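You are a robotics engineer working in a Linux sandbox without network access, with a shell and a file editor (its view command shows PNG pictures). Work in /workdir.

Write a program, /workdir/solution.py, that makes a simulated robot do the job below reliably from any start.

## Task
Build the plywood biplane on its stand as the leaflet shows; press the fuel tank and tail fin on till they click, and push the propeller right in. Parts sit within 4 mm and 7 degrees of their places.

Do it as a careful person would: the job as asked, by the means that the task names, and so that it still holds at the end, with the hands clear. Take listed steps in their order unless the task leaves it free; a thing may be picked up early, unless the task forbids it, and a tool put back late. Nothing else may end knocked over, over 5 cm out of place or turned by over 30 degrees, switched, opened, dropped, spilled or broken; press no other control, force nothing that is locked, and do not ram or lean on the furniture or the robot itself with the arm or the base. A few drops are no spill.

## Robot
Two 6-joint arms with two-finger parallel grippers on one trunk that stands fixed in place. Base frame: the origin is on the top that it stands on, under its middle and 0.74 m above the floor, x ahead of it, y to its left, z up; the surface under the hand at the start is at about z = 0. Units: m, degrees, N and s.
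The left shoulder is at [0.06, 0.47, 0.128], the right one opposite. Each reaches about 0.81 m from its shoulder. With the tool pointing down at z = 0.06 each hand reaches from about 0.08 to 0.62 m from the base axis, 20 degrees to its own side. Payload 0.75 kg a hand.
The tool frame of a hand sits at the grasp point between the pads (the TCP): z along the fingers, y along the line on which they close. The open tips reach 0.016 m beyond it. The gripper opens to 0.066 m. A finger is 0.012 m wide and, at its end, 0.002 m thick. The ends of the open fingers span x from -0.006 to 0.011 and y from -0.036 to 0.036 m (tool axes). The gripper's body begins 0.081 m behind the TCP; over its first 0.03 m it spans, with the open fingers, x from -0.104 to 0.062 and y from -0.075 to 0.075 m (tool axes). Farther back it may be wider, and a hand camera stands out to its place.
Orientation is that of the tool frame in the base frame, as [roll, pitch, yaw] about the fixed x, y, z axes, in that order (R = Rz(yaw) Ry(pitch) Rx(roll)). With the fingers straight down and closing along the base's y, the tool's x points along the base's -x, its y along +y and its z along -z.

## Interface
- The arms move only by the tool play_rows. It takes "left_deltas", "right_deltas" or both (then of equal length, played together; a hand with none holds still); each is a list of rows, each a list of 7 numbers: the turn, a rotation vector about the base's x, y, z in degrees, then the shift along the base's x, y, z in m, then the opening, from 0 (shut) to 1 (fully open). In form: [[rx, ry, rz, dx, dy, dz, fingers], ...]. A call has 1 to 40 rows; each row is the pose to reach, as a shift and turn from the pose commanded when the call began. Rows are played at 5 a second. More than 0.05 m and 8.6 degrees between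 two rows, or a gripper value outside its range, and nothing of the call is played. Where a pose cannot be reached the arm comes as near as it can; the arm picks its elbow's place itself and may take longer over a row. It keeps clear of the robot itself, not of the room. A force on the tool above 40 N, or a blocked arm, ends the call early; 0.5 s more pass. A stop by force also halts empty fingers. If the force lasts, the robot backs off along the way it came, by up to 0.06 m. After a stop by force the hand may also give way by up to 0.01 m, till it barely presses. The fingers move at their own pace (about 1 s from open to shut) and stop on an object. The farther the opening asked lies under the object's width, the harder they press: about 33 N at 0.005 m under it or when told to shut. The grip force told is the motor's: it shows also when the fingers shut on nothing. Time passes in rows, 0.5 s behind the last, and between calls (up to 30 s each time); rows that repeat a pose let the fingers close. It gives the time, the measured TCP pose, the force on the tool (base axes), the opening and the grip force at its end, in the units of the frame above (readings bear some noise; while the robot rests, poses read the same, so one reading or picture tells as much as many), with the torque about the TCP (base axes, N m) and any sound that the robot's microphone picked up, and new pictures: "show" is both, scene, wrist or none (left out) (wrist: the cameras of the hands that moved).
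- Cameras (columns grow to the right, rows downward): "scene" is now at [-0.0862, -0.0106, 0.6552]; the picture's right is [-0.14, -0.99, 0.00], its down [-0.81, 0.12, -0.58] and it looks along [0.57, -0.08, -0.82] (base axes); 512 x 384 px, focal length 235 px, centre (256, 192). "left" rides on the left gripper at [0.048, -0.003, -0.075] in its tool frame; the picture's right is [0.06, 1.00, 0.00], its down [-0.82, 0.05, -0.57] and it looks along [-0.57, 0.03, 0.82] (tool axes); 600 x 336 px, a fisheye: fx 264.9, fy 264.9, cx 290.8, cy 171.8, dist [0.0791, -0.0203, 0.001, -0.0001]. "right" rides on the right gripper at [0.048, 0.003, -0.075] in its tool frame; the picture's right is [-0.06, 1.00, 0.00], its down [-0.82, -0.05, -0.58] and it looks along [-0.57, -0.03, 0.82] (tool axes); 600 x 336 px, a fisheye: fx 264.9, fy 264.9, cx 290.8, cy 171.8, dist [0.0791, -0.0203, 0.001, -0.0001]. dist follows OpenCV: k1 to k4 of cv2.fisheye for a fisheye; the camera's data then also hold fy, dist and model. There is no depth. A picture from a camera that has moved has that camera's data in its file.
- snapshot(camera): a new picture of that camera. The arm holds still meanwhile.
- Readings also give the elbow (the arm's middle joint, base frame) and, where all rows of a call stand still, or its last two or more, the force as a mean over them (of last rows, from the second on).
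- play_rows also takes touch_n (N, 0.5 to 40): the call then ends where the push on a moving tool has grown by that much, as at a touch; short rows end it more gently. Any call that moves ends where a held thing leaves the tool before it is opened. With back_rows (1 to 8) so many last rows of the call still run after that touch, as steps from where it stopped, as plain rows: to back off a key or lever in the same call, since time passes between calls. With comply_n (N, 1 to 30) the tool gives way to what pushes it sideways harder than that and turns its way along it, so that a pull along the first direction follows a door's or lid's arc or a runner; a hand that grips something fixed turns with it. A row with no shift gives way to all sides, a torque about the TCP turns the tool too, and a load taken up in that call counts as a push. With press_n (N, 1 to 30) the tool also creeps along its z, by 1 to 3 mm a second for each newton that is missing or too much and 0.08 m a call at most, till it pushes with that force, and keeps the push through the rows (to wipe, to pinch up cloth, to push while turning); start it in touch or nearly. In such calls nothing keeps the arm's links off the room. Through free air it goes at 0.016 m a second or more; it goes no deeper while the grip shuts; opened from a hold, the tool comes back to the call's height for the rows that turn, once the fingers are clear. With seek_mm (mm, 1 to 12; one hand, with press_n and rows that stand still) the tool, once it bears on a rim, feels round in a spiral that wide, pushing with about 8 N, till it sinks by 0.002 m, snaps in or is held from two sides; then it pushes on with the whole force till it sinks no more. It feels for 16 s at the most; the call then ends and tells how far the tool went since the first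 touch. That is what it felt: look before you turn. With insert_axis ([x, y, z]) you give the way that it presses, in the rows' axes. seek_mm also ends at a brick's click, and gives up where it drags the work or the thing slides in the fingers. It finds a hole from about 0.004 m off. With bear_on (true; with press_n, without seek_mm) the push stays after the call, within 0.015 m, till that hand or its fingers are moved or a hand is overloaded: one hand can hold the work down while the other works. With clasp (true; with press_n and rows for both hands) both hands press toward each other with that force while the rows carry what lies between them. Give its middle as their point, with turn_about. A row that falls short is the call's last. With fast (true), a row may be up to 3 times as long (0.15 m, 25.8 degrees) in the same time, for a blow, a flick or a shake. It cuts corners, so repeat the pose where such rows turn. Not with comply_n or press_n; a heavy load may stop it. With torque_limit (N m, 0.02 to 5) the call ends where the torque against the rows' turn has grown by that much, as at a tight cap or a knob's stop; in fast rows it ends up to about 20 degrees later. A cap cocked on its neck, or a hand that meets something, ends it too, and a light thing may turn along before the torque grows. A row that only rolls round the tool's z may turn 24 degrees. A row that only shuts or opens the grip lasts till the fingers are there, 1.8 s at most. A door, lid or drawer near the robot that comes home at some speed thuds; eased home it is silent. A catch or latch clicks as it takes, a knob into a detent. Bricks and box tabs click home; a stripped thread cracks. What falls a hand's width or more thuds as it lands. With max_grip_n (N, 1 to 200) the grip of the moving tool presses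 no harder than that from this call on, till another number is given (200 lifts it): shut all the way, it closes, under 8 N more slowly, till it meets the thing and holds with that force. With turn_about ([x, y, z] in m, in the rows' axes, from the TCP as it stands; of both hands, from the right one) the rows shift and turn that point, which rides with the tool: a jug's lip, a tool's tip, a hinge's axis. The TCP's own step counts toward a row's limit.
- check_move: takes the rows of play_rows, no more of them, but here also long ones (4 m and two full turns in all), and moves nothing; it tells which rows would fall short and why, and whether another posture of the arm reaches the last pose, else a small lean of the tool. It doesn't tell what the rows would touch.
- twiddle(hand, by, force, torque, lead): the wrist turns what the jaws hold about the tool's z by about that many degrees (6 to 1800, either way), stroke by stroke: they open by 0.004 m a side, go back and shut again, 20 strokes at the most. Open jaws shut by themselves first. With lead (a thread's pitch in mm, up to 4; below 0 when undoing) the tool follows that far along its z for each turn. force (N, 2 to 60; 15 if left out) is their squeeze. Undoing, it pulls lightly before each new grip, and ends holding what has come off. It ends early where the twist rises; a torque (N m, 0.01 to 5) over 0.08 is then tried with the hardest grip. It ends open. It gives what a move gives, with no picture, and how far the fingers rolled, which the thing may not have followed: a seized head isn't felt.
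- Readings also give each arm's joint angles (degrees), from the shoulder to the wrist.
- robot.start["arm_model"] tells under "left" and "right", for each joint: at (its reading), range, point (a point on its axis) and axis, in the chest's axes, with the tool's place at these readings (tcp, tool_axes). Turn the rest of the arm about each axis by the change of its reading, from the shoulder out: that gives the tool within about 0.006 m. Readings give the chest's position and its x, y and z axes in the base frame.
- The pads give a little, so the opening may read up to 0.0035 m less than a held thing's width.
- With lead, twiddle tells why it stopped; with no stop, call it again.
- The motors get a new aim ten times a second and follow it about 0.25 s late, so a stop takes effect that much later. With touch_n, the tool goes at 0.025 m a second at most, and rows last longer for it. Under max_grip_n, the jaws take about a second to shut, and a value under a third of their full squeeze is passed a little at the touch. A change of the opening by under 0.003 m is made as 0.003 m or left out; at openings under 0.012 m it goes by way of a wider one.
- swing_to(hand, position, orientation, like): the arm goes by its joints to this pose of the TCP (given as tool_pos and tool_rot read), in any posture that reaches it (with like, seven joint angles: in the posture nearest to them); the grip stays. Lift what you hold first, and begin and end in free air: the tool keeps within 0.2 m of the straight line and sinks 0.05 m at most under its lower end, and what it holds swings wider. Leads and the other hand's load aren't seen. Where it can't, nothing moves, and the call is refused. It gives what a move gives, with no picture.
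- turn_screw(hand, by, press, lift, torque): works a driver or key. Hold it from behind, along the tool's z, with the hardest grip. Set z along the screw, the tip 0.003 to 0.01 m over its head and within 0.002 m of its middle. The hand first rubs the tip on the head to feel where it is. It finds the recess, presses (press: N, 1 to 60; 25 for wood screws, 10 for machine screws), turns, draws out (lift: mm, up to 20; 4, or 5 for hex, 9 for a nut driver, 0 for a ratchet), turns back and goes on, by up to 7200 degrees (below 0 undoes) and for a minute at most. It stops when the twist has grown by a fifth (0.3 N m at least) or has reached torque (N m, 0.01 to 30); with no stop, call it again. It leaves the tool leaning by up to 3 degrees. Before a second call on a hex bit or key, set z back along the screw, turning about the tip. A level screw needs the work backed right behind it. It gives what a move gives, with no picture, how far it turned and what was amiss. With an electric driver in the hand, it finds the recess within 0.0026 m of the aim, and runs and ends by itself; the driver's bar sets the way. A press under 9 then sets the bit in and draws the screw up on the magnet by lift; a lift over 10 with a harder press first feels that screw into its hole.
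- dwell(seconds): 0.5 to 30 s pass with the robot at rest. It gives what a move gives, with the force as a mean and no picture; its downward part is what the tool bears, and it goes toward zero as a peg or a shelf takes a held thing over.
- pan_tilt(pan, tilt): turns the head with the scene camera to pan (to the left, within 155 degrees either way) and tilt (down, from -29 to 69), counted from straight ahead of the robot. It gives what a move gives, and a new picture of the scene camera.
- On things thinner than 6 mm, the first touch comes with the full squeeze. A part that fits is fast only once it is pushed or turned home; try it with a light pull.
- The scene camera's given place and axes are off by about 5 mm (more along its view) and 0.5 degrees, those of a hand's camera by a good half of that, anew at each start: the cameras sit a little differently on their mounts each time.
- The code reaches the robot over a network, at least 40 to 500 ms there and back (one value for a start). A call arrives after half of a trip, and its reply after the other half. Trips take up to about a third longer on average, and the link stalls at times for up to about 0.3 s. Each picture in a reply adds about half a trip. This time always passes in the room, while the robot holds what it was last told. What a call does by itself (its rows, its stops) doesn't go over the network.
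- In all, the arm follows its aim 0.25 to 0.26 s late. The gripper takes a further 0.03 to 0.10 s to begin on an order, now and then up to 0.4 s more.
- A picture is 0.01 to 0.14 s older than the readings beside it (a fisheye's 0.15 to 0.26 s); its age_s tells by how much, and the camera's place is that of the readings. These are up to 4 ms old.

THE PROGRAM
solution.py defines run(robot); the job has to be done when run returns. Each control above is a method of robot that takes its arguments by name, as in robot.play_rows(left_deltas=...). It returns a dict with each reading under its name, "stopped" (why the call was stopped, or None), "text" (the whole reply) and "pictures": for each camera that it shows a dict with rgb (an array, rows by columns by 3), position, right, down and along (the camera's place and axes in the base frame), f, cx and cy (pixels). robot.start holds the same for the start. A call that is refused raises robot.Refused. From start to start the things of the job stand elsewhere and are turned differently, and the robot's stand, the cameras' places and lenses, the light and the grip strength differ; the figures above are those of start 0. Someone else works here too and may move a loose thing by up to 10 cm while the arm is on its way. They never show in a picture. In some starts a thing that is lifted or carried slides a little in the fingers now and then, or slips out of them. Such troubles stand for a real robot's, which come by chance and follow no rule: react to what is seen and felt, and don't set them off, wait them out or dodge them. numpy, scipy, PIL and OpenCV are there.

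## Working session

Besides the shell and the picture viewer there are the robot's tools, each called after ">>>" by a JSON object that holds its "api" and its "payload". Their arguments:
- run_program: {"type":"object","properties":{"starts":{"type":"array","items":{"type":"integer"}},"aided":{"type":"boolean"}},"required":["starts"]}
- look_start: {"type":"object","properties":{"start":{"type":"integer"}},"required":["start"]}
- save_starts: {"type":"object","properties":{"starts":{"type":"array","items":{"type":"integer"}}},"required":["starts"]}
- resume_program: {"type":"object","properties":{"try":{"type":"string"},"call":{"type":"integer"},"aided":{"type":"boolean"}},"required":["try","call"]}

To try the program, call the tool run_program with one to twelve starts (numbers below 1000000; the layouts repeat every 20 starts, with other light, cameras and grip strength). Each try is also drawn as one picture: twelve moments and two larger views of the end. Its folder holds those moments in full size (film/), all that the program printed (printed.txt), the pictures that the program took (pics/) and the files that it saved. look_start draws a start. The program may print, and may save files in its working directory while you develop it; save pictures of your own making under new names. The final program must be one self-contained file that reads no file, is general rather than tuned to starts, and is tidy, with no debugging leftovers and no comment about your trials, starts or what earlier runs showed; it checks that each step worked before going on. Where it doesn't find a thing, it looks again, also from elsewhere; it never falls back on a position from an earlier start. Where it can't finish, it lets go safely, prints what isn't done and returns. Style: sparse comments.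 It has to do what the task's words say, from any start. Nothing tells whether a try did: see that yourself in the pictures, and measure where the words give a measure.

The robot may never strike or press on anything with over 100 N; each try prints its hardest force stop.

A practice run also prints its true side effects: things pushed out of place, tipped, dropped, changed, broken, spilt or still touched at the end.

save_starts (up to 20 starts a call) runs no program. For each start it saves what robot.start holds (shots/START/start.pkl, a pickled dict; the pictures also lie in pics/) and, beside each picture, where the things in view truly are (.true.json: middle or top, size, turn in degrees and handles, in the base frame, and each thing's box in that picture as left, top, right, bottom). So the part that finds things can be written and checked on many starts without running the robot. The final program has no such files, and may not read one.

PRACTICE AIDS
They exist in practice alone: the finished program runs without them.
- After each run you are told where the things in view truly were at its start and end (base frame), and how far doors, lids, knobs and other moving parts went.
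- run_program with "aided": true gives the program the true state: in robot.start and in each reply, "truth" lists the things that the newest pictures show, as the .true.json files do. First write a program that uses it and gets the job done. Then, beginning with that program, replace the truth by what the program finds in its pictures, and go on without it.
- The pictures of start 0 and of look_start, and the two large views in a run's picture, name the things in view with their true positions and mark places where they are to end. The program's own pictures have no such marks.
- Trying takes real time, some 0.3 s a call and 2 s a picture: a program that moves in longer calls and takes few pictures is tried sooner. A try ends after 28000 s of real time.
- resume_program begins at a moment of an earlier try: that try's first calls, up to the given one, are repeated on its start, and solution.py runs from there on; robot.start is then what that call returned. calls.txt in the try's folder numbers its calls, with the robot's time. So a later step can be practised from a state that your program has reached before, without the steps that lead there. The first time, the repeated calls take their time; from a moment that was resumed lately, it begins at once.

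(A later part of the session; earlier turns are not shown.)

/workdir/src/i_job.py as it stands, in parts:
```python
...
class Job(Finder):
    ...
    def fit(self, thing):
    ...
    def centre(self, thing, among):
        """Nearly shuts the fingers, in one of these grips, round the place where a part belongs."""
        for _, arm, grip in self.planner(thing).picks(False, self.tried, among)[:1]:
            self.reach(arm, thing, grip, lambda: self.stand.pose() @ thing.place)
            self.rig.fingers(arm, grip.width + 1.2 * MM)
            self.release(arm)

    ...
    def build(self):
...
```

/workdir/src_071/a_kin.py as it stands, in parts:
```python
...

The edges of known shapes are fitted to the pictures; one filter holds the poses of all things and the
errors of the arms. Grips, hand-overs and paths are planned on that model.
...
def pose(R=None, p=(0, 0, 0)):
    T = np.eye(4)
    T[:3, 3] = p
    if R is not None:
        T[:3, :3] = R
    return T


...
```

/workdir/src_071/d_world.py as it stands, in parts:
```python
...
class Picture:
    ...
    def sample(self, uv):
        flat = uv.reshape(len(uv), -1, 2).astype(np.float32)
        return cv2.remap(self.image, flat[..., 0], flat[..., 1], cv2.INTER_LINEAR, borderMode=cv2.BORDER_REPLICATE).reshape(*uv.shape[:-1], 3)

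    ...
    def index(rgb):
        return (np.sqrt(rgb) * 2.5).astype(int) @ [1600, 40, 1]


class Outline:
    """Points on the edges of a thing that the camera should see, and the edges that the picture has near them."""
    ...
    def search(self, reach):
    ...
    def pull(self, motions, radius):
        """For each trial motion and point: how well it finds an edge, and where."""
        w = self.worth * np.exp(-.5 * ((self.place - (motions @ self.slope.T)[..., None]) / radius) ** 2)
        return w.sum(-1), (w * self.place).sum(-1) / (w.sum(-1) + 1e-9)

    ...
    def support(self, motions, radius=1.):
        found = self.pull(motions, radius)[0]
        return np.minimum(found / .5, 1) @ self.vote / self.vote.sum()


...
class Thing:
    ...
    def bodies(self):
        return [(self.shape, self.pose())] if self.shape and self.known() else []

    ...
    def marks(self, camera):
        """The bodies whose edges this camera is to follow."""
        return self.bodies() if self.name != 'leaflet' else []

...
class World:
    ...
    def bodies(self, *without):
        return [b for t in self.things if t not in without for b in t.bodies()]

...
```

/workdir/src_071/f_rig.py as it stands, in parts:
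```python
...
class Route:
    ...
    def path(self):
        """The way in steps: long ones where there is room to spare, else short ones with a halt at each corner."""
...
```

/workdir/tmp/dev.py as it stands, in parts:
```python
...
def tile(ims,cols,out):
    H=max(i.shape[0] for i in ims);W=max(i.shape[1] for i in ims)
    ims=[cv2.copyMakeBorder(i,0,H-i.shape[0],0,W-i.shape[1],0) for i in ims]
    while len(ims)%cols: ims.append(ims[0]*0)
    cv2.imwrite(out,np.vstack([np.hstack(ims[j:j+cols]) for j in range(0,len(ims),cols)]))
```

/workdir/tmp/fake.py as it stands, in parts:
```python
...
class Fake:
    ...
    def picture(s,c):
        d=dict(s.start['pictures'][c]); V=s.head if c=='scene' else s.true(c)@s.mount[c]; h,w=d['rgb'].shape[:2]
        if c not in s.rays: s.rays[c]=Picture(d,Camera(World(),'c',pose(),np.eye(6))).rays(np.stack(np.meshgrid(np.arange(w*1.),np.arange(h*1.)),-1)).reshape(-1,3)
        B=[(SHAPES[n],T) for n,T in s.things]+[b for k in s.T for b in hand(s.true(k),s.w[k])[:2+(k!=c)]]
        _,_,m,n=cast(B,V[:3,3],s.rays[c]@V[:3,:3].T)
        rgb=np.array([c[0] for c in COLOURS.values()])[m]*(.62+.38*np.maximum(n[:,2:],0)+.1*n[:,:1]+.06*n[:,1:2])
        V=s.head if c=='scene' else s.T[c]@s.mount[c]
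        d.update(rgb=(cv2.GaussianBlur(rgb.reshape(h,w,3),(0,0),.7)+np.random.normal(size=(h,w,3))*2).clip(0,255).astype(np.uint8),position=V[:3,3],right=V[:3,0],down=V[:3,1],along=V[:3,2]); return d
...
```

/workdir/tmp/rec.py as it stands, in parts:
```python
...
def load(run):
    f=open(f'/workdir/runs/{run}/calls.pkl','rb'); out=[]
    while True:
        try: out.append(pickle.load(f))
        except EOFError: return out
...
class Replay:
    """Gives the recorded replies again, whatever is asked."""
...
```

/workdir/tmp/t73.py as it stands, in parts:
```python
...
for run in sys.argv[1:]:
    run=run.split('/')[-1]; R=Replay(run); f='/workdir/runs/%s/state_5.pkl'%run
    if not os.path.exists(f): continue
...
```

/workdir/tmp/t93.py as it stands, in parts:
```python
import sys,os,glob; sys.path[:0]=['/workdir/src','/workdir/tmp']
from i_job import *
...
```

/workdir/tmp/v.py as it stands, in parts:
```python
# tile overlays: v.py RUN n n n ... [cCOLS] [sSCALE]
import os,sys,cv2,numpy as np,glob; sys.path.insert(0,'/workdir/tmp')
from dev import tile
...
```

```bash
cd /workdir; grep -n "DONE wing strut" runs/073_start502/log.txt; awk '/saved 5/{f=1} f' runs/073_start502/log.txt | cut -c1-200 | head -150
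```

```text
249 0 saved 5 call 249
249 0  audit strut [ 1.5 -0.   0.7  0.  -0.2 -0.5]
249 0  audit strut [ 1.7 -0.   0.2 -0.2  0.1 -0.1]
253 0   look stand:0.55/17 wing :0.86/63 *upper:0.71/315
253 0  plan upper wing 0.8  [('left', 48, [0.0, 0.0, -1.0], [0.0, 0.0, -1.0])]
256 0   look *stand:0.99/70 wing :0.98/113 under:0.87/12 *upper:0.54/202 tailp:0.88/36
258 0   look *stand:0.97/54 wing :0.95/105 *upper:0.59/214
262 566  took upper wing w 46.8 [-0.1 -0.   0.4  0.1 -0.1 -0.2]
264 0   look *stand:0.89/55 wing :0.98/33 *upper:0.84/229 tailp:0.89/40
264 0  plan upper wing 0.1  [('left', 48, [-1.0, -0.0, -1.0], [-0.0, 0.0, -1.0])]
266 0   look *stand:0.88/45 wing :1.00/51 fusel:0.97/95 *fusel:0.64/116 strut:0.28/12 *upper:0.51/226
266 0    stage [ 2.6 -2.6 14.   1.   0.   0.   0. ] read [ 0.9 -1.8 40.1] seen [ 1.1 -2.4 40.1] rot [ 0.5  0.2 -0.4] S [300.   49.4]
268 0   look *stand:0.77/72 wing :1.00/56 fusel:0.95/87 *fusel:0.66/153 *upper:0.45/224
268 0    stage [ 2.6 -2.6 14.   1.   0.   0.   0. ] read [ 0.8 -3.  15.3] seen [ 1.1 -3.4 15.3] rot [-0.1  0.2 -0.1] S [300.   49.3]
270 0   look *stand:0.87/80 wing :1.00/56 fusel:0.96/76 *fusel:0.65/183 *upper:0.45/229
270 0    stage [ 2.6 -2.6  4.   1.   0.   0.   0. ] read [ 2.  -3.8  2.4] seen [ 2.2 -4.1  2.2] rot [-0.3 -0.  -0.2] S [300.   49.3]
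272 0   look *stand:0.88/78 wing :1.00/57 fusel:0.97/77 *fusel:0.63/186 *upper:0.44/230
272 0  TROUBLE the upper wing is not where it should be
272 0  > recover upper wing
274 590  > look_over
276 595   look stand:0.94/31 wing :0.99/50 fusel:0.97/56 lower:0.94/24 fusel:0.87/41 upper:0.80/37
276 595  leaflet True [527.  94.]
277 0   look stand:0.87/67 wing :1.00/45 under:0.90/15 lower:0.76/61 fusel:0.87/76 strut:0.64/63 *upper:0.94/230
277 0  plan upper wing 0.1  [('left', 48, [0.0, 0.0, -2.0], [-0.0, -0.0, -1.0])]
279 0   look *stand:0.87/50 wing :1.00/55 fusel:0.92/95 *fusel:0.62/129 *upper:0.11/231
279 0  TROUBLE the upper wing is not where it should be
279 0  > recover upper wing
281 604  > look_over
283 609   look stand:0.97/31 wing :0.97/50 fusel:0.98/54 lower:0.96/22 fusel:0.87/39 upper:0.80/37
283 609  leaflet True [527.  93.]
284 0   look stand:0.40/65 wing :0.55/48 under:0.78/14 lower:0.76/61 fusel:0.86/72 strut:0.66/64 *upper:0.95/218
284 0  plan upper wing 0.0  [('left', 48, [0.0, 0.0, 8.0], [-0.0, -0.0, -1.0])]
286 0   look *stand:0.81/59 wing :1.00/50 fusel:0.93/97 *fusel:0.60/130 *upper:0.40/220
286 0  TROUBLE the upper wing is not where it should be
286 0  > recover upper wing
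287 615  > look_over
289 620   look stand:0.97/29 wing :0.98/51 fusel:0.95/61 lower:0.94/22 fusel:0.91/37 upper:0.86/38
289 620  leaflet True [526.  93.]
290 0   look stand:0.91/64 wing :1.00/47 under:0.73/16 lower:0.80/61 fusel:0.85/73 strut:0.68/63 *upper:0.96/219
290 0  > put_down left
290 0  plan upper wing 1.4  [('left', 48, [-2.0, 0.0, -1.0], [-0.5, 0.0, -0.9])]
290 0  plan upper wing 1.4  [('left', 48, [-2.0, 0.0, -1.0], [-0.5, 0.0, -0.9])]
290 0  plan upper wing 1.4  [('left', 48, [-2.0, 0.0, -1.0], [-0.5, 0.0, -0.9])]
290 0  plan upper wing 1.4  [('left', 48, [2.0, 0.0, -1.0], [0.5, 0.0, -0.9])]
290 0  plan upper wing 1.4  [('left', 48, [2.0, 0.0, -1.0], [0.5, 0.0, -0.9])]
290 0  plan upper wing 5.1  [('left', 48, [51.0, 0.0, 1.0], [-0.9, 0.0, -0.5])]
290 0  plan upper wing 1.4  [('left', 48, [2.0, 0.0, -1.0], [0.5, 0.0, -0.9])]
290 0  plan upper wing 1.4  [('left', 48, [2.0, 0.0, -1.0], [0.5, 0.0, -0.9])]
290 0  plan upper wing 5.0  [('left', 48, [-51.0, 0.0, 1.0], [0.9, 0.0, -0.5])]
298 0   look stand:0.91/61 wing :0.98/62 fusel:0.99/57 lower:0.77/21 fusel:0.94/40 strut:0.81/28 *upper:0.05/161 fin:0.97/34
298 0  > search upper wing
300 686   look stand:0.96/30 wing :1.00/56 fusel:0.98/54 lower:0.96/23 fusel:0.89/38
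300 686  leaflet True [527.  94.]
302 0   look stand:0.96/86 wing :0.99/71 under:0.79/43 lower:0.86/44 fusel:0.85/125 strut:0.88/73 strut:0.62/48 fin:0.82/57
302 0  identify upper wing True [239. 218.   3.] [-0.    0.01  1.  ] z [-0.  0.  1.]
306 0   look stand:0.91/85 wing :0.97/101 under:0.92/15 lower:0.86/85 fusel:0.82/44 strut:0.83/70 *upper:0.92/243 tank:0.87/30 fin:1.00/25
306 0  plan upper wing 2.3  [('left', 48, [0.0, 0.0, 1.0], [0.0, 0.0, -1.0])]
310 0   look *stand:0.96/57 wing :1.00/152 lower:0.97/43 *upper:0.93/192
312 0   look *stand:0.91/34 wing :1.00/126 *upper:0.89/213 tank:0.95/17 fin:0.82/18
315 725  took upper wing w 46.8 [ 0.2 -0.   3.1  0.1  0.1  0.3]
317 0   look *stand:0.97/25 wing :0.80/125 lower:0.97/21 *upper:0.87/226 tank:0.99/20 fin:0.90/22
317 0  plan upper wing 1.1  [('left', 48, [-0.0, 0.0, 4.0], [-0.0, 0.0, -1.0])]
319 0   look *stand:0.76/56 wing :1.00/52 fusel:0.91/93 *fusel:0.61/119 *upper:0.40/223
319 0  TROUBLE the upper wing is not where it should be
319 0  > recover upper wing
320 735  > look_over
322 740   look stand:0.93/30 wing :0.98/50 fusel:0.97/56 lower:0.95/24 fusel:0.87/40 upper:0.84/40
322 740  leaflet True [527.  94.]
323 0   look stand:0.91/66 wing :0.99/47 under:0.86/18 lower:0.81/63 fusel:0.86/75 strut:0.65/64 *upper:0.94/222
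323 0  plan upper wing 1.1  [('left', 48, [0.0, 0.0, 4.0], [-0.0, -0.0, -1.0])]
325 0   look *stand:0.81/57 wing :1.00/55 fusel:0.94/92 *fusel:0.60/127 *upper:0.38/220
325 0  TROUBLE the upper wing is not where it should be
325 0  > recover upper wing
326 746  > look_over
328 751   look stand:0.94/30 wing :0.98/50 fusel:0.98/54 lower:0.93/23 fusel:0.85/39 upper:0.82/38
328 751  leaflet True [527.  93.]
329 0   look stand:0.89/65 wing :1.00/46 under:0.93/15 lower:0.81/62 fusel:0.87/75 strut:0.58/64 *upper:0.92/224
329 0  plan upper wing 1.1  [('left', 48, [0.0, 0.0, 4.0], [-0.0, -0.0, -1.0])]
331 0   look *stand:0.77/55 wing :1.00/53 fusel:0.93/91 *fusel:0.59/126 *upper:0.37/220
331 0  TROUBLE the upper wing is not where it should be
331 0  > recover upper wing
332 757  > look_over
334 762   look stand:0.94/29 wing :0.98/51 fusel:0.97/56 lower:0.96/24 fusel:0.88/40 upper:0.88/37
334 762  leaflet True [527.  94.]
335 0   look stand:0.94/65 wing :0.99/47 under:0.90/13 lower:0.80/62 fusel:0.88/78 strut:0.64/63 *upper:0.93/221
335 0  > put_down left
335 0  plan upper wing 1.4  [('left', 48, [-2.0, 0.0, -1.0], [-0.5, 0.0, -0.9])]
335 0  plan upper wing 1.4  [('left', 48, [-2.0, 0.0, -1.0], [-0.5, 0.0, -0.9])]
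335 0  plan upper wing 1.4  [('left', 48, [-2.0, 0.0, -1.0], [-0.5, 0.0, -0.9])]
335 0  plan upper wing 1.4  [('left', 48, [2.0, 0.0, -1.0], [0.5, 0.0, -0.9])]
335 0  plan upper wing 1.4  [('left', 48, [2.0, 0.0, -1.0], [0.5, 0.0, -0.9])]
335 0  plan upper wing 1.4  [('left', 48, [2.0, 0.0, -1.0], [0.5, 0.0, -0.9])]
335 0  plan upper wing 1.7  [('left', 48, [-2.0, 0.0, -1.0], [-0.5, 0.0, -0.9])]
335 0  plan upper wing 1.4  [('left', 48, [2.0, 0.0, -1.0], [0.5, 0.0, -0.9])]
335 0  plan upper wing 2.0  [('left', 48, [2.0, 0.0, -1.0], [0.5, 0.0, -0.9])]
335 0  plan upper wing 5.0  [('left', 48, [-51.0, 0.0, 1.0], [0.9, 0.0, -0.5])]
343 0   look stand:0.88/59 wing :0.98/64 fusel:0.97/58 lower:0.76/19 fusel:0.93/41 strut:0.84/28 *upper:0.88/129 fin:0.91/36
343 0  plan upper wing 1.4  [('left', 48, [-2.0, 0.0, -1.0], [-0.5, 0.0, -0.9])]
346 0   look *stand:0.90/130 wing :1.00/115 fusel:0.99/61 lower:0.80/44 fusel:0.78/88 strut:0.84/88 *upper:0.96/139 tank:0.69/28 tailp:0.73/53 fin:0.82/38
348 0   look *stand:0.90/124 wing :0.99/96 fusel:0.97/57 lower:0.83/48 fusel:0.78/87 strut:0.90/81 *upper:0.92/162 tank:0.75/17 tailp:0.72/55 fin:0.89/37
351 848  took upper wing w 46.9 [ 0.7 -0.   0.   0.1 -0.   0.1]
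353 0   look *stand:0.88/98 wing :0.99/50 fusel:0.96/59 lower:0.80/30 fusel:0.75/108 strut:0.93/104 *upper:0.92/169 tailp:0.75/55 fin:0.93/20
353 0  plan upper wing 0.6  [('left', 48, [-2.0, 0.0, -0.0], [-0.5, 0.0, -0.9])]
355 0   look *stand:0.00/0 wing :1.00/26 fusel:0.92/83 *fusel:0.48/67 *upper:0.30/173
355 0  TROUBLE the upper wing is not where it should be
355 0  > recover upper wing
357 864  > look_over
359 869   look stand:0.94/30 wing :1.00/55 fusel:0.98/54 lower:0.95/22 fusel:0.88/39 upper:0.61/27
359 869  leaflet True [527.  93.]
360 0   look stand:0.96/64 wing :1.00/42 under:0.92/12 lower:0.81/60 fusel:0.87/76 strut:0.62/64 *upper:0.89/174
360 0  plan upper wing 0.6  [('left', 48, [-2.0, 0.0, -0.0], [-0.5, 0.0, -0.9])]
362 0   look *stand:0.00/0 wing :1.00/28 fusel:0.94/79 *fusel:0.59/76 *upper:0.38/172
362 0  TROUBLE the upper wing is not where it should be
362 0  > recover upper wing
364 878  > look_over
366 883   look stand:0.93/29 wing :1.00/55 fusel:0.97/56 lower:0.96/24 fusel:0.87/39 upper:0.70/27
366 883  leaflet True [527.  94.]
367 0   look stand:0.88/65 wing :0.98/42 under:0.85/16 lower:0.78/62 fusel:0.86/75 strut:0.61/64 *upper:0.88/174
367 0  plan upper wing 0.6  [('left', 48, [-2.0, 0.0, -0.0], [-0.5, 0.0, -0.9])]
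369 0   look *stand:0.00/0 wing :1.00/31 fusel:0.94/82 *fusel:0.61/82 *upper:0.05/172
369 0  TROUBLE the upper wing is not where it should be
369 0  > recover upper wing
371 892  > look_over
373 897   look stand:0.95/30 wing :1.00/55 fusel:0.98/54 lower:0.94/22 fusel:0.89/36 upper:0.59/26
373 897  leaflet True [527.  93.]
374 0   look stand:0.84/65 wing :1.00/42 under:0.77/15 lower:0.83/60 fusel:0.85/71 strut:0.61/63 *upper:0.67/168
374 0  > put_down left
374 0  plan upper wing 0.3  [('left', 48, [0.0, 0.0, -1.0], [0.0, 0.0, -1.0])]
374 0  plan upper wing 0.3  [('left', 48, [0.0, 0.0, -1.0], [0.0, 0.0, -1.0])]
374 0  plan upper wing 0.3  [('left', 48, [0.0, 0.0, -1.0], [0.0, 0.0, -1.0])]
374 0  plan upper wing 0.6  [('left', 48, [-2.0, 0.0, -1.0], [-0.5, 0.0, -0.9])]
374 0  plan upper wing 0.3  [('left', 48, [-1.0, 0.0, -1.0], [-0.3, 0.0, -1.0])]
374 0  plan upper wing 0.3  [('left', 48, [-1.0, 0.0, -1.0], [-0.3, 0.0, -1.0])]
374 0  plan upper wing 1.7  [('left', 48, [-2.0, 0.0, -1.0], [-0.5, 0.0, -0.9])]
374 0  plan upper wing 1.4  [('left', 48, [-2.0, 0.0, -1.0], [-0.5, 0.0, -0.9])]
374 0  plan upper wing 1.4  [('left', 48, [-2.0, 0.0, -1.0], [-0.5, 0.0, -0.9])]
374 0  plan upper wing 1.4  [('left', 48, [-2.0, 0.0, -1.0], [-0.5, 0.0, -0.9])]
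381 0   look stand:0.85/52 under:0.68/14 lower:0.95/60 strut:0.94/109 *upper:0.15/148 fin:0.76/60
381 0  > search upper wing
383 957   look stand:0.94/30 wing :0.95/57 fusel:0.97/56 lower:0.96/23 fusel:0.91/36
383 957  leaflet True [526.  93.]
385 0   look stand:0.97/44 wing :0.56/56 fusel:0.97/23 tank:0.05/29 fin:0.80/52
385 0  identify upper wing True [129. 221.  12.] [0.08 0.01 1.  ] z [-0.1 -0.   1. ]
388 0   look stand:0.78/41 wing :1.00/19 under:0.89/21 lower:0.93/70 fusel:0.86/19 strut:0.89/122 *upper:0.75/217 tank:0.03/28 fin:0.83/76
388 0  plan upper wing 1.2  [('left', 48, [0.0, 0.0, -1.0], [0.0, 0.0, -1.0])]
392 0   look *stand:0.84/64 lower:0.76/23 *upper:0.89/194 fin:0.78/61
394 0   look *stand:0.97/13 *upper:0.91/216 fin:0.84/57
398 1005  took upper wing w 46.8 [-0.2 -0.  -2.7 -0.4  0.2  0.1]
400 0   look *stand:0.97/47 *upper:0.98/237 fin:0.90/57
400 0  plan upper wing 0.1  [('left', 48, [-2.0, 0.0, -4.0], [-0.0, -0.0, -1.0])]
```

```bash
cd /workdir; cat tmp/rec.py; python3 - <<'EOF'
import cv2,numpy as np
for n in (305,307,311):
    im=cv2.imread(f'/workdir/runs/072_start502/pics/{n}_left.png')[:,:,::-1]
    print(n,[tuple(int(v) for v in im[y-2:y+2,285:295].reshape(-1,3).mean(0)) for y in range(10,300,25)], im[120,520])
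EOF
```

```text
import pickle, time, atexit
class Rec:
    """Records all calls and replies (dev only)."""
    def __init__(s,robot): s.r=robot; s.start=robot.start; s.Refused=robot.Refused; s.f=open('calls.pkl','wb'); pickle.dump(('start',{},robot.start),s.f); s.n=0; s.last=robot.start; s.truth=robot.start.get('truth')
    def __getattr__(s,k):
        def f(**kw):
            r=getattr(s.r,k)(**kw); s.n+=1; s.last=r; pickle.dump((k,kw,r),s.f); s.f.flush()
            if r.get('truth'): s.truth=r['truth']
            return r
        return f
def load(run):
    f=open(f'/workdir/runs/{run}/calls.pkl','rb'); out=[]
    while True:
        try: out.append(pickle.load(f))
        except EOFError: return out
def extra(r): return ' | '.join(l for l in r['text'].split('\n') if not l.startswith(('left_','right_','chest','head','t:','left joints','right joints')))
class End(BaseException): pass
class Replay:
    """Gives the recorded replies again, whatever is asked."""
    class Refused(Exception): pass
    def __init__(s,run): s.C=load(run); s.start=s.C[0][2]; s.n=0
    def __getattr__(s,k):
        def f(**kw):
            s.n+=1
            if s.n>=len(s.C) or s.C[s.n][0]!=k: raise End('call %d %s'%(s.n,k))
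            return s.C[s.n][2]
        return f
305 [(142, 42, 34), (143, 41, 34), (143, 42, 34), (129, 45, 38), (146, 45, 38), (76, 54, 49), (158, 53, 45), (147, 55, 48), (167, 60, 52), (183, 63, 55), (188, 72, 63), (194, 68, 59)] [56 74 60]
307 [(253, 116, 104), (254, 122, 110), (253, 122, 110), (242, 130, 115), (254, 136, 125), (254, 184, 92), (254, 172, 163), (253, 184, 173), (254, 207, 198), (254, 224, 218), (254, 240, 235), (254, 243, 239)] [50 28 10]
311 [(243, 107, 95), (241, 106, 95), (245, 112, 101), (228, 115, 102), (243, 117, 106), (225, 138, 59), (244, 151, 143), (242, 167, 156), (244, 186, 178), (242, 200, 192), (242, 219, 213), (241, 219, 213)] [53 66 54]
```

```bash
cd /workdir; export OMP_NUM_THREADS=1; cat > tmp/t92.py <<'EOF'
import sys,os,glob; sys.path[:0]=['/workdir/src','/workdir/tmp']
from i_job import *
import i_job, d_world, copy
from rec import *
np.set_printoptions(precision=2,suppress=True,linewidth=200)
run='073_start502'
R=Replay(run); R.n,job=pickle.load(open('/workdir/runs/%s/state_5.pkl'%run,'rb')); job.rig.robot=R
for t in job.world.things: t.shape=SHAPES.get(t.name,t.shape)
O=World.observe; S={}
def observe(s,picture,focus=()):
    if R.n in (256,258,266,268,270,272,279,286,298,319,355,369,381):
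        job.rig.robot=None; S[R.n]=pickle.dumps((job,R.C[R.n][2]['pictures'][picture.camera.parent.side],picture.camera,focus)); job.rig.robot=R
    return O(s,picture,focus)
World.observe=observe
try: job.build()
except BaseException as e: print(repr(e))
print(list(S)); pickle.dump(S,open('/workdir/tmp/glare.pkl','wb'))
EOF
time python3 tmp/t92.py 2>&1 | tail -4; python3 tmp/v.py 073_start502 256 272 279 298 355 369 381 c3 s0.6
```

```text
the upper wing is not where it should be
the upper wing is not where it should be
Trouble('giving up on the upper wing')
[256, 258, 266, 268, 270, 272, 279, 286, 298, 319, 355, 369, 381]
real	2m27.754s
user	2m25.944s
sys	0m0.703s
```

View /workdir/tmp/o.png

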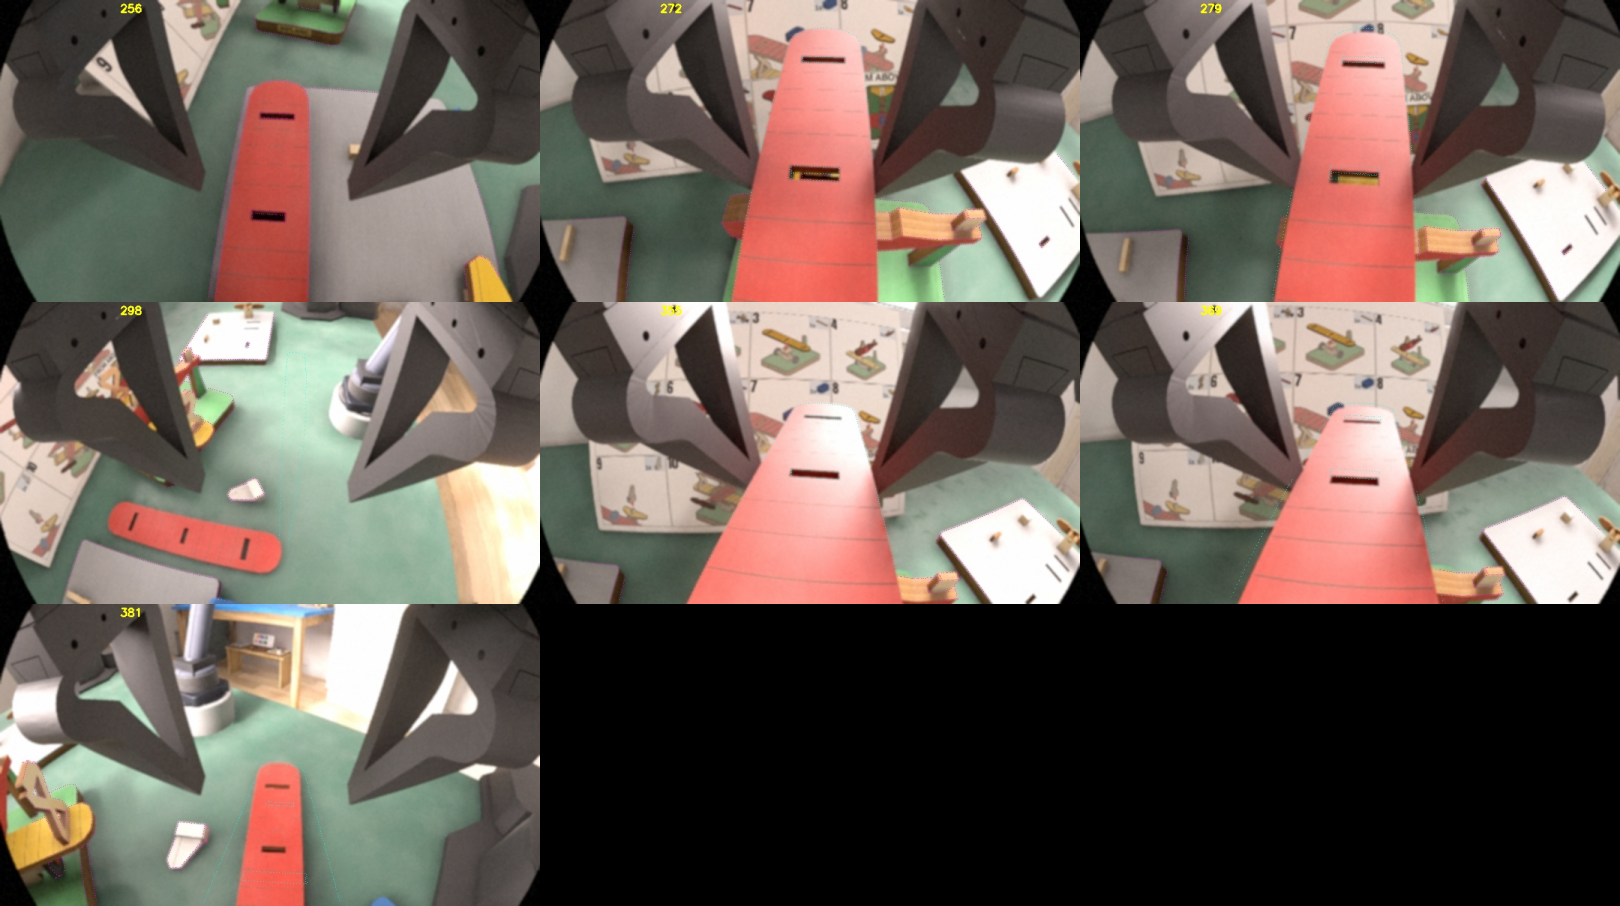

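```bash
cd /workdir; export OMP_NUM_THREADS=1; cat > tmp/t93.py <<'EOF'
import sys,os,glob; sys.path[:0]=['/workdir/src','/workdir/tmp']
from i_job import *
import pickle
from dev import tile
np.set_printoptions(precision=2,suppress=True,linewidth=200)
S=pickle.load(open('/workdir/tmp/glare.pkl','rb')); ims=[]
for n in map(int,sys.argv[1:]):
    job,data,camera,focus=pickle.loads(S[n])
    for t in job.world.things: t.shape=SHAPES.get(t.name,t.shape)
    pic=Picture(data,camera); t=job.upper_wing
    job.world.observe(pic,focus)
    own=t.marks(camera); e=Outline(pic,camera.pose(),own,job.world.bodies(t),t.centre()); e.search(3)
    found,place=e.pull(np.zeros((1,6)),1.); found=found[0]
    print(n,'support %.2f'%t.fit.support,'mat',camera.mat,'now %.2f'%e.support(np.zeros((1,6)))[0])
    im=cv2.resize(np.ascontiguousarray(data['rgb'][:,:,::-1]),None,fx=1.3,fy=1.3)
    groups={}
    for k in range(e.count):
        f=min(found[k]/.5,1); cv2.circle(im,tuple(int(v) for v in (e.uv[k]+.5)*1.3),2,(int(255*(1-f)),int(255*f),0),-1)
        side=0 if e.mine[k,0] else 1; sg=-1 if side==0 else 1
        a=pic.sample((e.uv[k]+sg*2.5*e.n[k])[None,None])[0,0]; b=pic.sample((e.uv[k]-sg*2.5*e.n[k])[None,None])[0,0]
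        m=e.material[k]
        groups.setdefault((MATERIALS[m[side]],MATERIALS[m[1-side]]),[]).append(np.r_[f,e.vote[k],pic.lenient[Picture.index(a),m[side]],pic.lenient[Picture.index(b),m[1-side]],a,b,abs(place[0,k])])
    for g,v in groups.items(): v=np.array(v); print('  ',g,len(v),'f %.2f vote %.1f'%(v[:,0].mean(),v[:,1].sum()),'unlike',np.percentile(v[:,2],(25,50,75)),np.median(v[:,3]).round(1),np.median(v[:,4:],0).round(1))
    ims.append(im)
tile(ims,2,'/workdir/tmp/o.png')
EOF
python3 tmp/t93.py 256 272 279 319 355 369
```

```text
256 support 0.54 mat [68.19 87.13 72.35] now 0.53
   ('red', 'mat') 14 f 0.98 vote 12.8 unlike [0.8  1.13 1.4 ] 1.3 [194.7  76.3  65.7 101.3 107.6  93.3   0.3]
   ('red', 'grey') 133 f 0.54 vote 130.6 unlike [0.08 0.29 0.54] 2.2 [166.2  56.9  48.6  96.3  80.   76.9   0.2]
   ('edge', 'red') 35 f 0.42 vote 26.6 unlike [ 8.24 10.91 13.43] 0.6 [ 38.2   7.1   3.7 183.   68.2  58.9   0.3]
   ('edge', 'grey') 9 f 0.00 vote 9.0 unlike [10.   12.18 14.13] 33.4 [82.  25.2 18.3  5.7  1.9  1.3  2.7]
   ('red', 'edge') 9 f 0.24 vote 3.6 unlike [0.35 0.5  0.5 ] 10.8 [167.6  67.6  59.1  30.1   4.2   0.9   1.1]
272 support 0.44 mat [58.05 71.91 59.95] now 0.44
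   ('red', 'green') 34 f 0.48 vote 34.0 unlike [3.52 4.19 4.58] 1.8 [216.9  82.2  66.2 110.  136.9  85.    0.2]
   ('red', 'red') 8 f 1.00 vote 8.0 unlike [3.06 3.92 4.19] 0.3 [217.9  76.6  65.8 131.7  38.4  29.4   0.1]
   ('red', 'edge') 29 f 0.67 vote 27.8 unlike [2.66 3.23 5.18] 5.5 [210.1  75.5  65.3  95.5  54.6  35.1   0.2]
   ('red', 'mat') 4 f 0.70 vote 2.8 unlike [2.44 2.96 3.44] 7.3 [195.8  80.2  71.5  82.1  64.9  55.1   0.3]
   ('red', 'white') 85 f 0.36 vote 85.0 unlike [3.5  3.92 4.29] 2.7 [241.9 141.2 133.3 174.5 138.4 122.    0.3]
   ('red', 'dark') 1 f 1.00 vote 1.0 unlike [2.28 2.28 2.28] 2.9 [182.8  72.3  63.8  52.1  45.6  35.7   0.1]
   ('edge', 'red') 51 f 0.32 vote 45.0 unlike [7.3  8.98 9.63] 4.0 [ 70.1  18.6  10.2 244.4 140.1 132.4   0.3]
   ('red', 'yellow') 2 f 0.20 vote 2.0 unlike [5.34 5.71 6.08] 0.9 [216.1  92.7  77.5 195.3 121.   33.4   0.1]
   ('edge', 'yellow') 3 f 0.11 vote 1.8 unlike [ 7.41  8.9  11.46] 0.5 [118.1  52.5  41.8 161.5  78.1  35.1   2.3]
   ('edge', 'mat') 1 f 0.23 vote 1.0 unlike [10.14 10.14 10.14] 16.7 [48.  11.3  1.  75.  46.3 14.   0.2]
   ('edge', 'edge') 12 f 0.16 vote 4.7 unlike [ 8.78 10.96 12.33] 6.1 [64.2 18.2  2.1 54.7 28.4  6.7  0.8]
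279 support 0.11 mat [58.05 71.91 59.95] now 0.07
   ('red', 'green') 17 f 0.01 vote 17.0 unlike [12.   13.55 18.05] 1.9 [179.3 145.8  99.1 133.1 181.  113.3   2.7]
   ('red', 'red') 3 f 0.04 vote 3.0 unlike [1.06 1.06 1.25] 0.5 [181.9  63.9  50.7 142.5  51.3  37.4   2.6]
   ('red', 'edge') 15 f 0.04 vote 10.8 unlike [1.39 4.22 7.9 ] 2.2 [178.2  72.7  52.6 161.3  84.3  53.9   1.1]
   ('red', 'mat') 27 f 0.05 vote 26.4 unlike [1.96 2.32 2.92] 0.4 [142.8  69.4  58.9  55.4  66.1  53.6   2.4]
   ('red', 'dark') 2 f 0.11 vote 2.0 unlike [1.08 1.22 1.36] 3.3 [128.2  58.4  49.7  60.   51.9  41.    1.5]
   ('red', 'white') 88 f 0.11 vote 86.8 unlike [3.16 3.69 4.41] 2.3 [223.5 150.  138.2 184.3 161.5 150.4   1.4]
   ('edge', 'red') 51 f 0.07 vote 45.6 unlike [ 6.59 10.19 13.53] 3.6 [231.9 136.5 130.  239.3 112.5 103.2   0.9]
   ('red', 'yellow') 13 f 0.06 vote 11.8 unlike [18.32 19.83 22.07] 0.3 [180.4 117.3  45.3 137.7  93.4  31.5   0.9]
   ('edge', 'white') 3 f 0.01 vote 3.0 unlike [ 9.35  9.69 11.14] 9.5 [133.7  57.   49.3  35.   18.3   6.1   2.5]
   ('edge', 'yellow') 11 f 0.00 vote 6.2 unlike [6.91 6.99 8.95] 2.1 [148.7  68.1  59.4  61.5  32.9   7.6   2.2]
   ('edge', 'edge') 1 f 0.05 vote 0.3 unlike [6.06 6.06 6.06] 9.0 [ 69.9  24.6  18.3 189.7  85.6  77.    1.2]
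319 support 0.40 mat [57.85 73.43 60.88] now 0.40
   ('red', 'green') 17 f 0.46 vote 17.0 unlike [4.1  4.61 5.01] 1.8 [221.1  88.   69.  131.3 172.7 109.9   0.5]
   ('red', 'red') 5 f 0.87 vote 5.0 unlike [3.69 3.69 5.33] 0.5 [218.9  84.3  70.5 138.1  46.2  35.8   0. ]
   ('red', 'edge') 14 f 0.63 vote 14.0 unlike [4.1  4.1  5.01] 3.2 [223.5  83.1  69.6 147.1  71.7  46.5   0.3]
   ('red', 'mat') 23 f 0.79 vote 19.4 unlike [1.84 4.06 4.23] 2.9 [203.5  82.3  69.8  58.1  57.3  44.7   0.1]
   ('red', 'white') 90 f 0.30 vote 87.0 unlike [3.47 4.02 5.07] 3.4 [242.4 143.5 134.1 189.6 162.9 148.2   0.2]
   ('red', 'dark') 1 f 0.55 vote 1.0 unlike [3.9 3.9 3.9] 1.8 [187.   80.4  73.6  55.8  42.8  36.9   0.4]
   ('edge', 'red') 47 f 0.28 vote 41.6 unlike [ 7.54  8.9  10.97] 3.5 [ 72.6  18.5  10.4 240.  139.9 133.    0.4]
   ('red', 'ply') 7 f 0.31 vote 2.8 unlike [6.11 6.44 6.75] 7.8 [226.5 101.3  90.2 143.5  73.2  44.    0.2]
   ('red', 'yellow') 7 f 0.20 vote 6.4 unlike [6.44 6.44 7.06] 1.3 [225.8 100.5  87.6 148.5  92.1  34.5   0.1]
   ('edge', 'white') 1 f 0.77 vote 1.0 unlike [3.6 3.6 3.6] 4.7 [ 47.5  22.6  13.3 152.5 122.5  92.2   0.6]
   ('edge', 'yellow') 1 f 0.79 vote 1.0 unlike [6.07 6.07 6.07] 0.4 [ 50.5  18.3   3.7 160.7 112.2  46.    0.4]
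   ('edge', 'ply') 10 f 0.39 vote 7.0 unlike [4.23 5.84 6.52] 6.5 [ 54.8  19.4   6.2 118.5  62.5  38.6   0.6]
355 support 0.30 mat [58.39 74.01 61.12] now 0.29
   ('red', 'edge') 6 f 0.35 vote 6.0 unlike [3.85 4.97 5.54] 8.6 [227.7  86.3  74.5 250.3 165.7 104.8   0.4]
   ('red', 'green') 2 f 0.50 vote 2.0 unlike [4.32 4.39 4.45] 5.7 [207.2  85.4  73.6 163.6 185.6 125.7   0.3]
   ('red', 'mat') 30 f 0.44 vote 30.0 unlike [5.   7.02 8.25] 6.8 [250.1 103.7  91.1  83.7  71.7  57.8   0.4]
   ('red', 'white') 71 f 0.16 vote 71.0 unlike [3.46 5.24 9.88] 3.2 [254.1 185.  179.4 181.3 139.5 126.6   0.5]
   ('red', 'dark') 8 f 0.53 vote 8.0 unlike [2.61 2.98 4.45] 13.5 [212.5 124.6 118.   79.8  51.7  42.9   0.5]
   ('edge', 'red') 56 f 0.32 vote 52.4 unlike [ 2.48  7.69 12.23] 4.1 [ 95.2  42.4  38.4 254.2 215.4 208.4   0.3]
369 support 0.05 mat [58.39 74.01 61.12] now 0.04
   ('red', 'red') 2 f 0.18 vote 2.0 unlike [0.43 0.44 0.46] 0.7 [133.7  40.2  29.1 142.6  52.5  35.6   0.1]
   ('red', 'edge') 6 f 0.02 vote 6.0 unlike [12.39 12.59 12.67] 7.5 [236.3 155.5  98.4 237.2 161.4  97.9   1. ]
   ('red', 'green') 1 f 0.00 vote 1.0 unlike [17.96 17.96 17.96] 3.2 [190.  174.2 112.1 147.9 186.2 120.7   0. ]
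   ('red', 'mat') 32 f 0.02 vote 32.0 unlike [11.98 19.06 20.64] 0.7 [62.4 70.7 58.4 59.8 70.1 57.2  1. ]
   ('red', 'white') 68 f 0.05 vote 68.0 unlike [4.52 5.81 7.71] 2.4 [206.8 160.1 139.1 171.1 137.4 119.9   1.2]
   ('red', 'dark') 7 f 0.02 vote 7.0 unlike [2.22 4.66 6.73] 6.8 [83.6 50.6 45.3 66.9 50.  38.   1.4]
   ('edge', 'red') 56 f 0.05 vote 51.2 unlike [4.14 5.29 7.23] 3.9 [253.7 185.1 178.  252.8 163.4 156.4   1. ]
```

View /workdir/tmp/o.png

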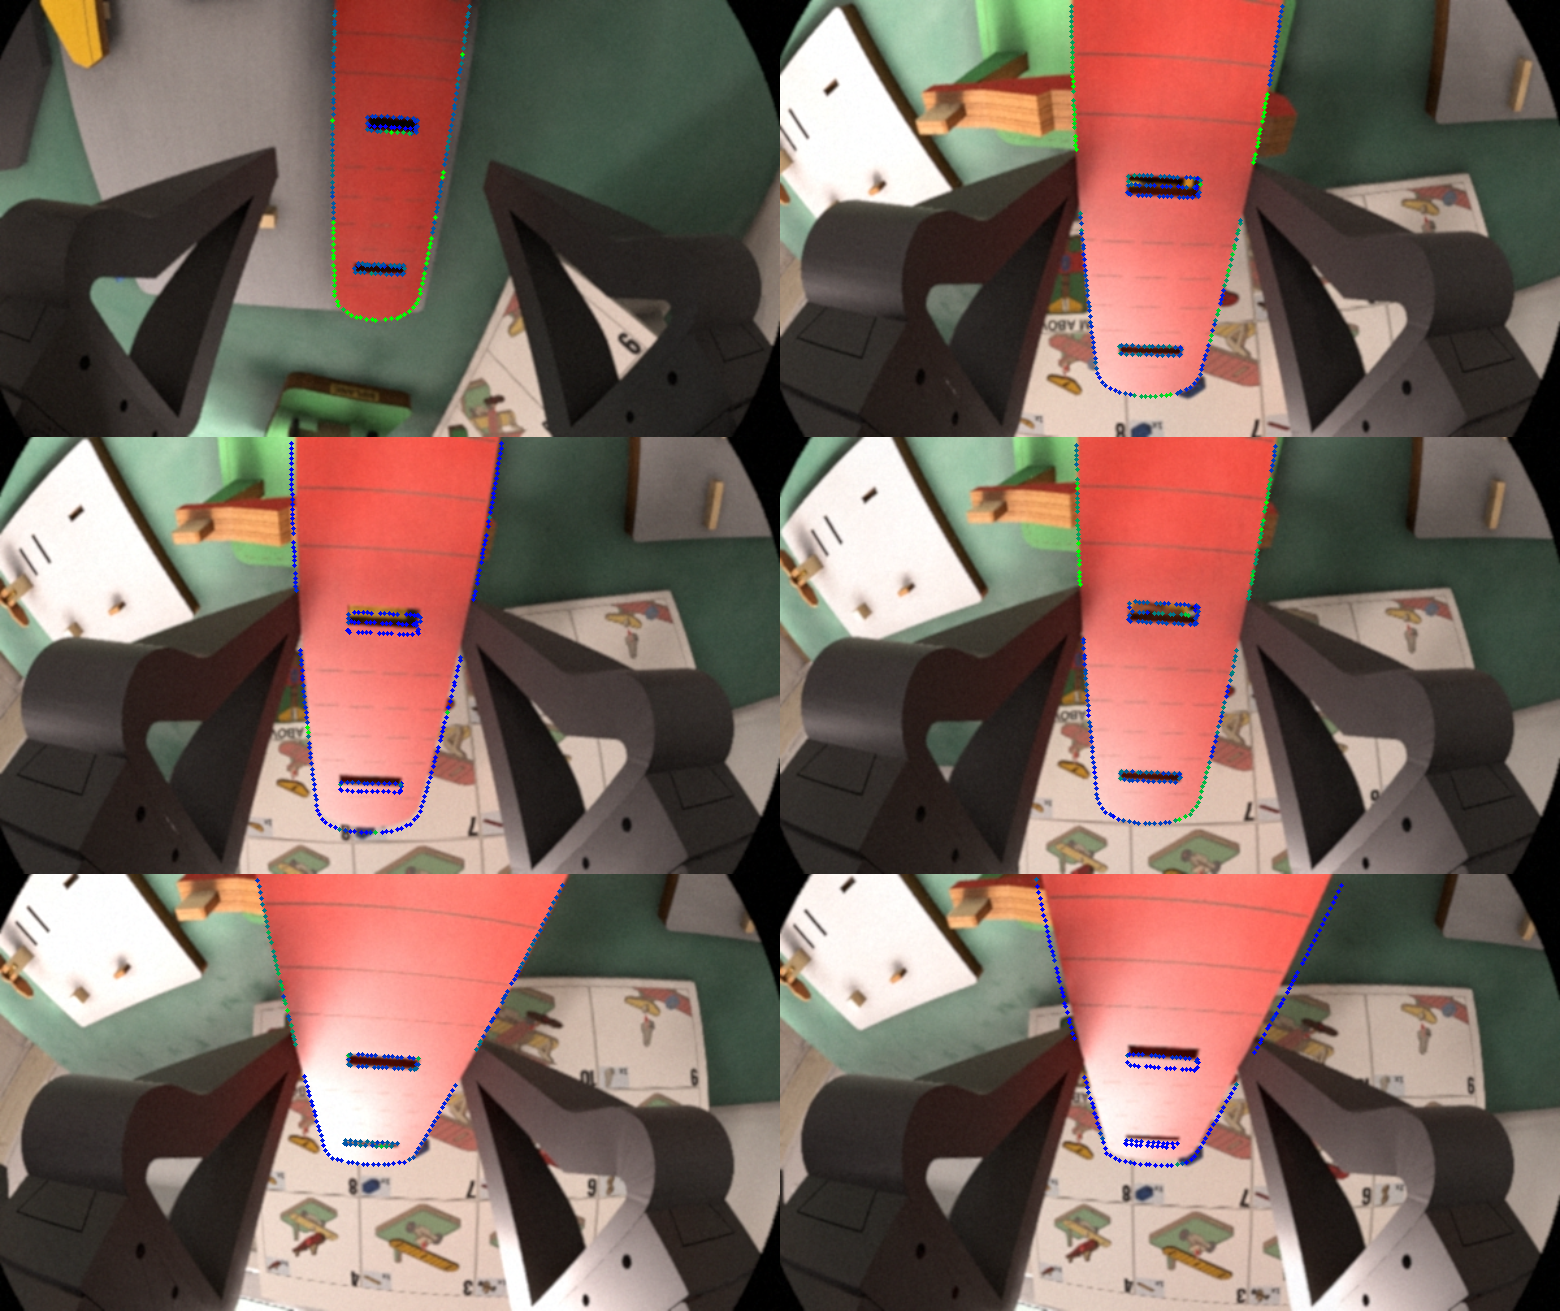

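```bash
cd /workdir; export OMP_NUM_THREADS=1; cp -r src src_072; head -20 src/a_kin.py; cat tmp/bundle.py; ls runs/*/calls.pkl | wc -l; ls runs/*/calls.pkl | awk -F/ '{print $2}' | tr '\n' ' '; grep -n "\.table\|lenient\|Fit(\|Outline(" src/*.py
```

```text
"""Builds the plywood biplane on its stand.

The edges of known shapes are fitted to the pictures; one filter holds the poses of all things and the
errors of the arms. Grips, hand-overs and paths are planned on that model.
"""
import contextlib
import functools
import itertools

import cv2
import numpy as np
from scipy.spatial import ConvexHull
from scipy.spatial.transform import Rotation

MM, DEG = 1e-3, np.pi / 180
X, Y, Z = np.eye(3)
norm = np.linalg.norm


class Trouble(Exception):
import glob,re,sys
out=''
for f in sorted(glob.glob('/workdir/src/[a-i]_*.py')):
    s=open(f).read(); s=re.sub(r'^from [a-i]_\w+ import \*\n','',s); out+=('\n\n' if out else '')+s.rstrip('\n')+'\n'
open(sys.argv[1] if len(sys.argv)>1 else '/workdir/solution.py','w').write(out); print(len(out.split('\n')),'lines')
127
050_start297 051_start304 051_start307 051_start308 051_start310 051_start312 051_start313 051_start315 051_start316 051_start317 051_start319 051_start320 051_start321 052_start319 053_start319 054_start322 054_start323 054_start324 054_start325 054_start326 054_start329 054_start331 054_start332 054_start334 054_start338 054_start339 054_start340 055_start322 056_start341 056_start342 056_start343 056_start344 056_start345 056_start346 056_start347 056_start348 056_start349 056_start350 056_start351 056_start352 057_start342 058_start342 059_start353 059_start354 059_start355 059_start356 059_start357 059_start358 059_start359 059_start360 059_start361 059_start362 059_start363 059_start364 061_start377 061_start378 061_start379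 061_start380 061_start381 061_start382 061_start383 061_start384 061_start385 061_start386 061_start387 061_start388 062_start389 062_start390 062_start391 062_start392 062_start393 062_start394 062_start395 062_start396 062_start397 062_start398 062_start399 062_start400 063_start401 063_start402 063_start403 063_start404 063_start405 063_start406 063_start407 063_start408 063_start409 063_start410 063_start411 063_start412 064_start403 064_start405 064_start411 064_start413 064_start414 064_start415 064_start416 064_start417 064_start418 064_start419 064_start420 064_start429 067_start414 067_start415 067_start430 067_start431 067_start432 067_start433 067_start434 067_start435 067_start436 067_start437 067_start438 067_start439 068_start440 068_start441 068_start442 068_start443 068_start444 068_start445 068_start446 068_start447 068_start448 068_start449 068_start462 068_start465 073_start502 src/d_world.py:49:        if camera.table is None or abs(np.log(mat / camera.mat)).max() > .12:
src/d_world.py:50:            camera.mat, camera.table = mat, colour_table(mat)
src/d_world.py:51:        self.table, self.lenient = camera.table
src/d_world.py:127:            unlike = self.picture.lenient[index[:, cut], self.material[:, side, None]]
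src/d_world.py:165:            edges = Outline(picture, view, [(s, M @ T) for s, T in own], others, centre + self.motion[:3])
src/d_world.py:349:            fit = Fit(picture, own, others, centre, S)
src/d_world.py:356:                second = Fit(picture, own, others, centre, wider)
src/d_world.py:371:            edges = Outline(picture, camera.pose(), own, others, centre, 3.)
src/f_rig.py:149:        fit = Fit(picture, arm.bodies()[:2], [], centre, G @ self.world.cov @ G.T + spread(.03, .02))
src/h_find.py:44:        self.cost = np.minimum(picture.table[Picture.index(picture.image)], 7).astype(np.float32)
src/h_find.py:156:                fit = Fit(self.picture, self.laden(name, T), self.known, centre, cov)
src/h_find.py:240:        fits = [(Fit(picture, [(shape, T)], others, T[:3, 3], doubt), T) for T in guesses]
```

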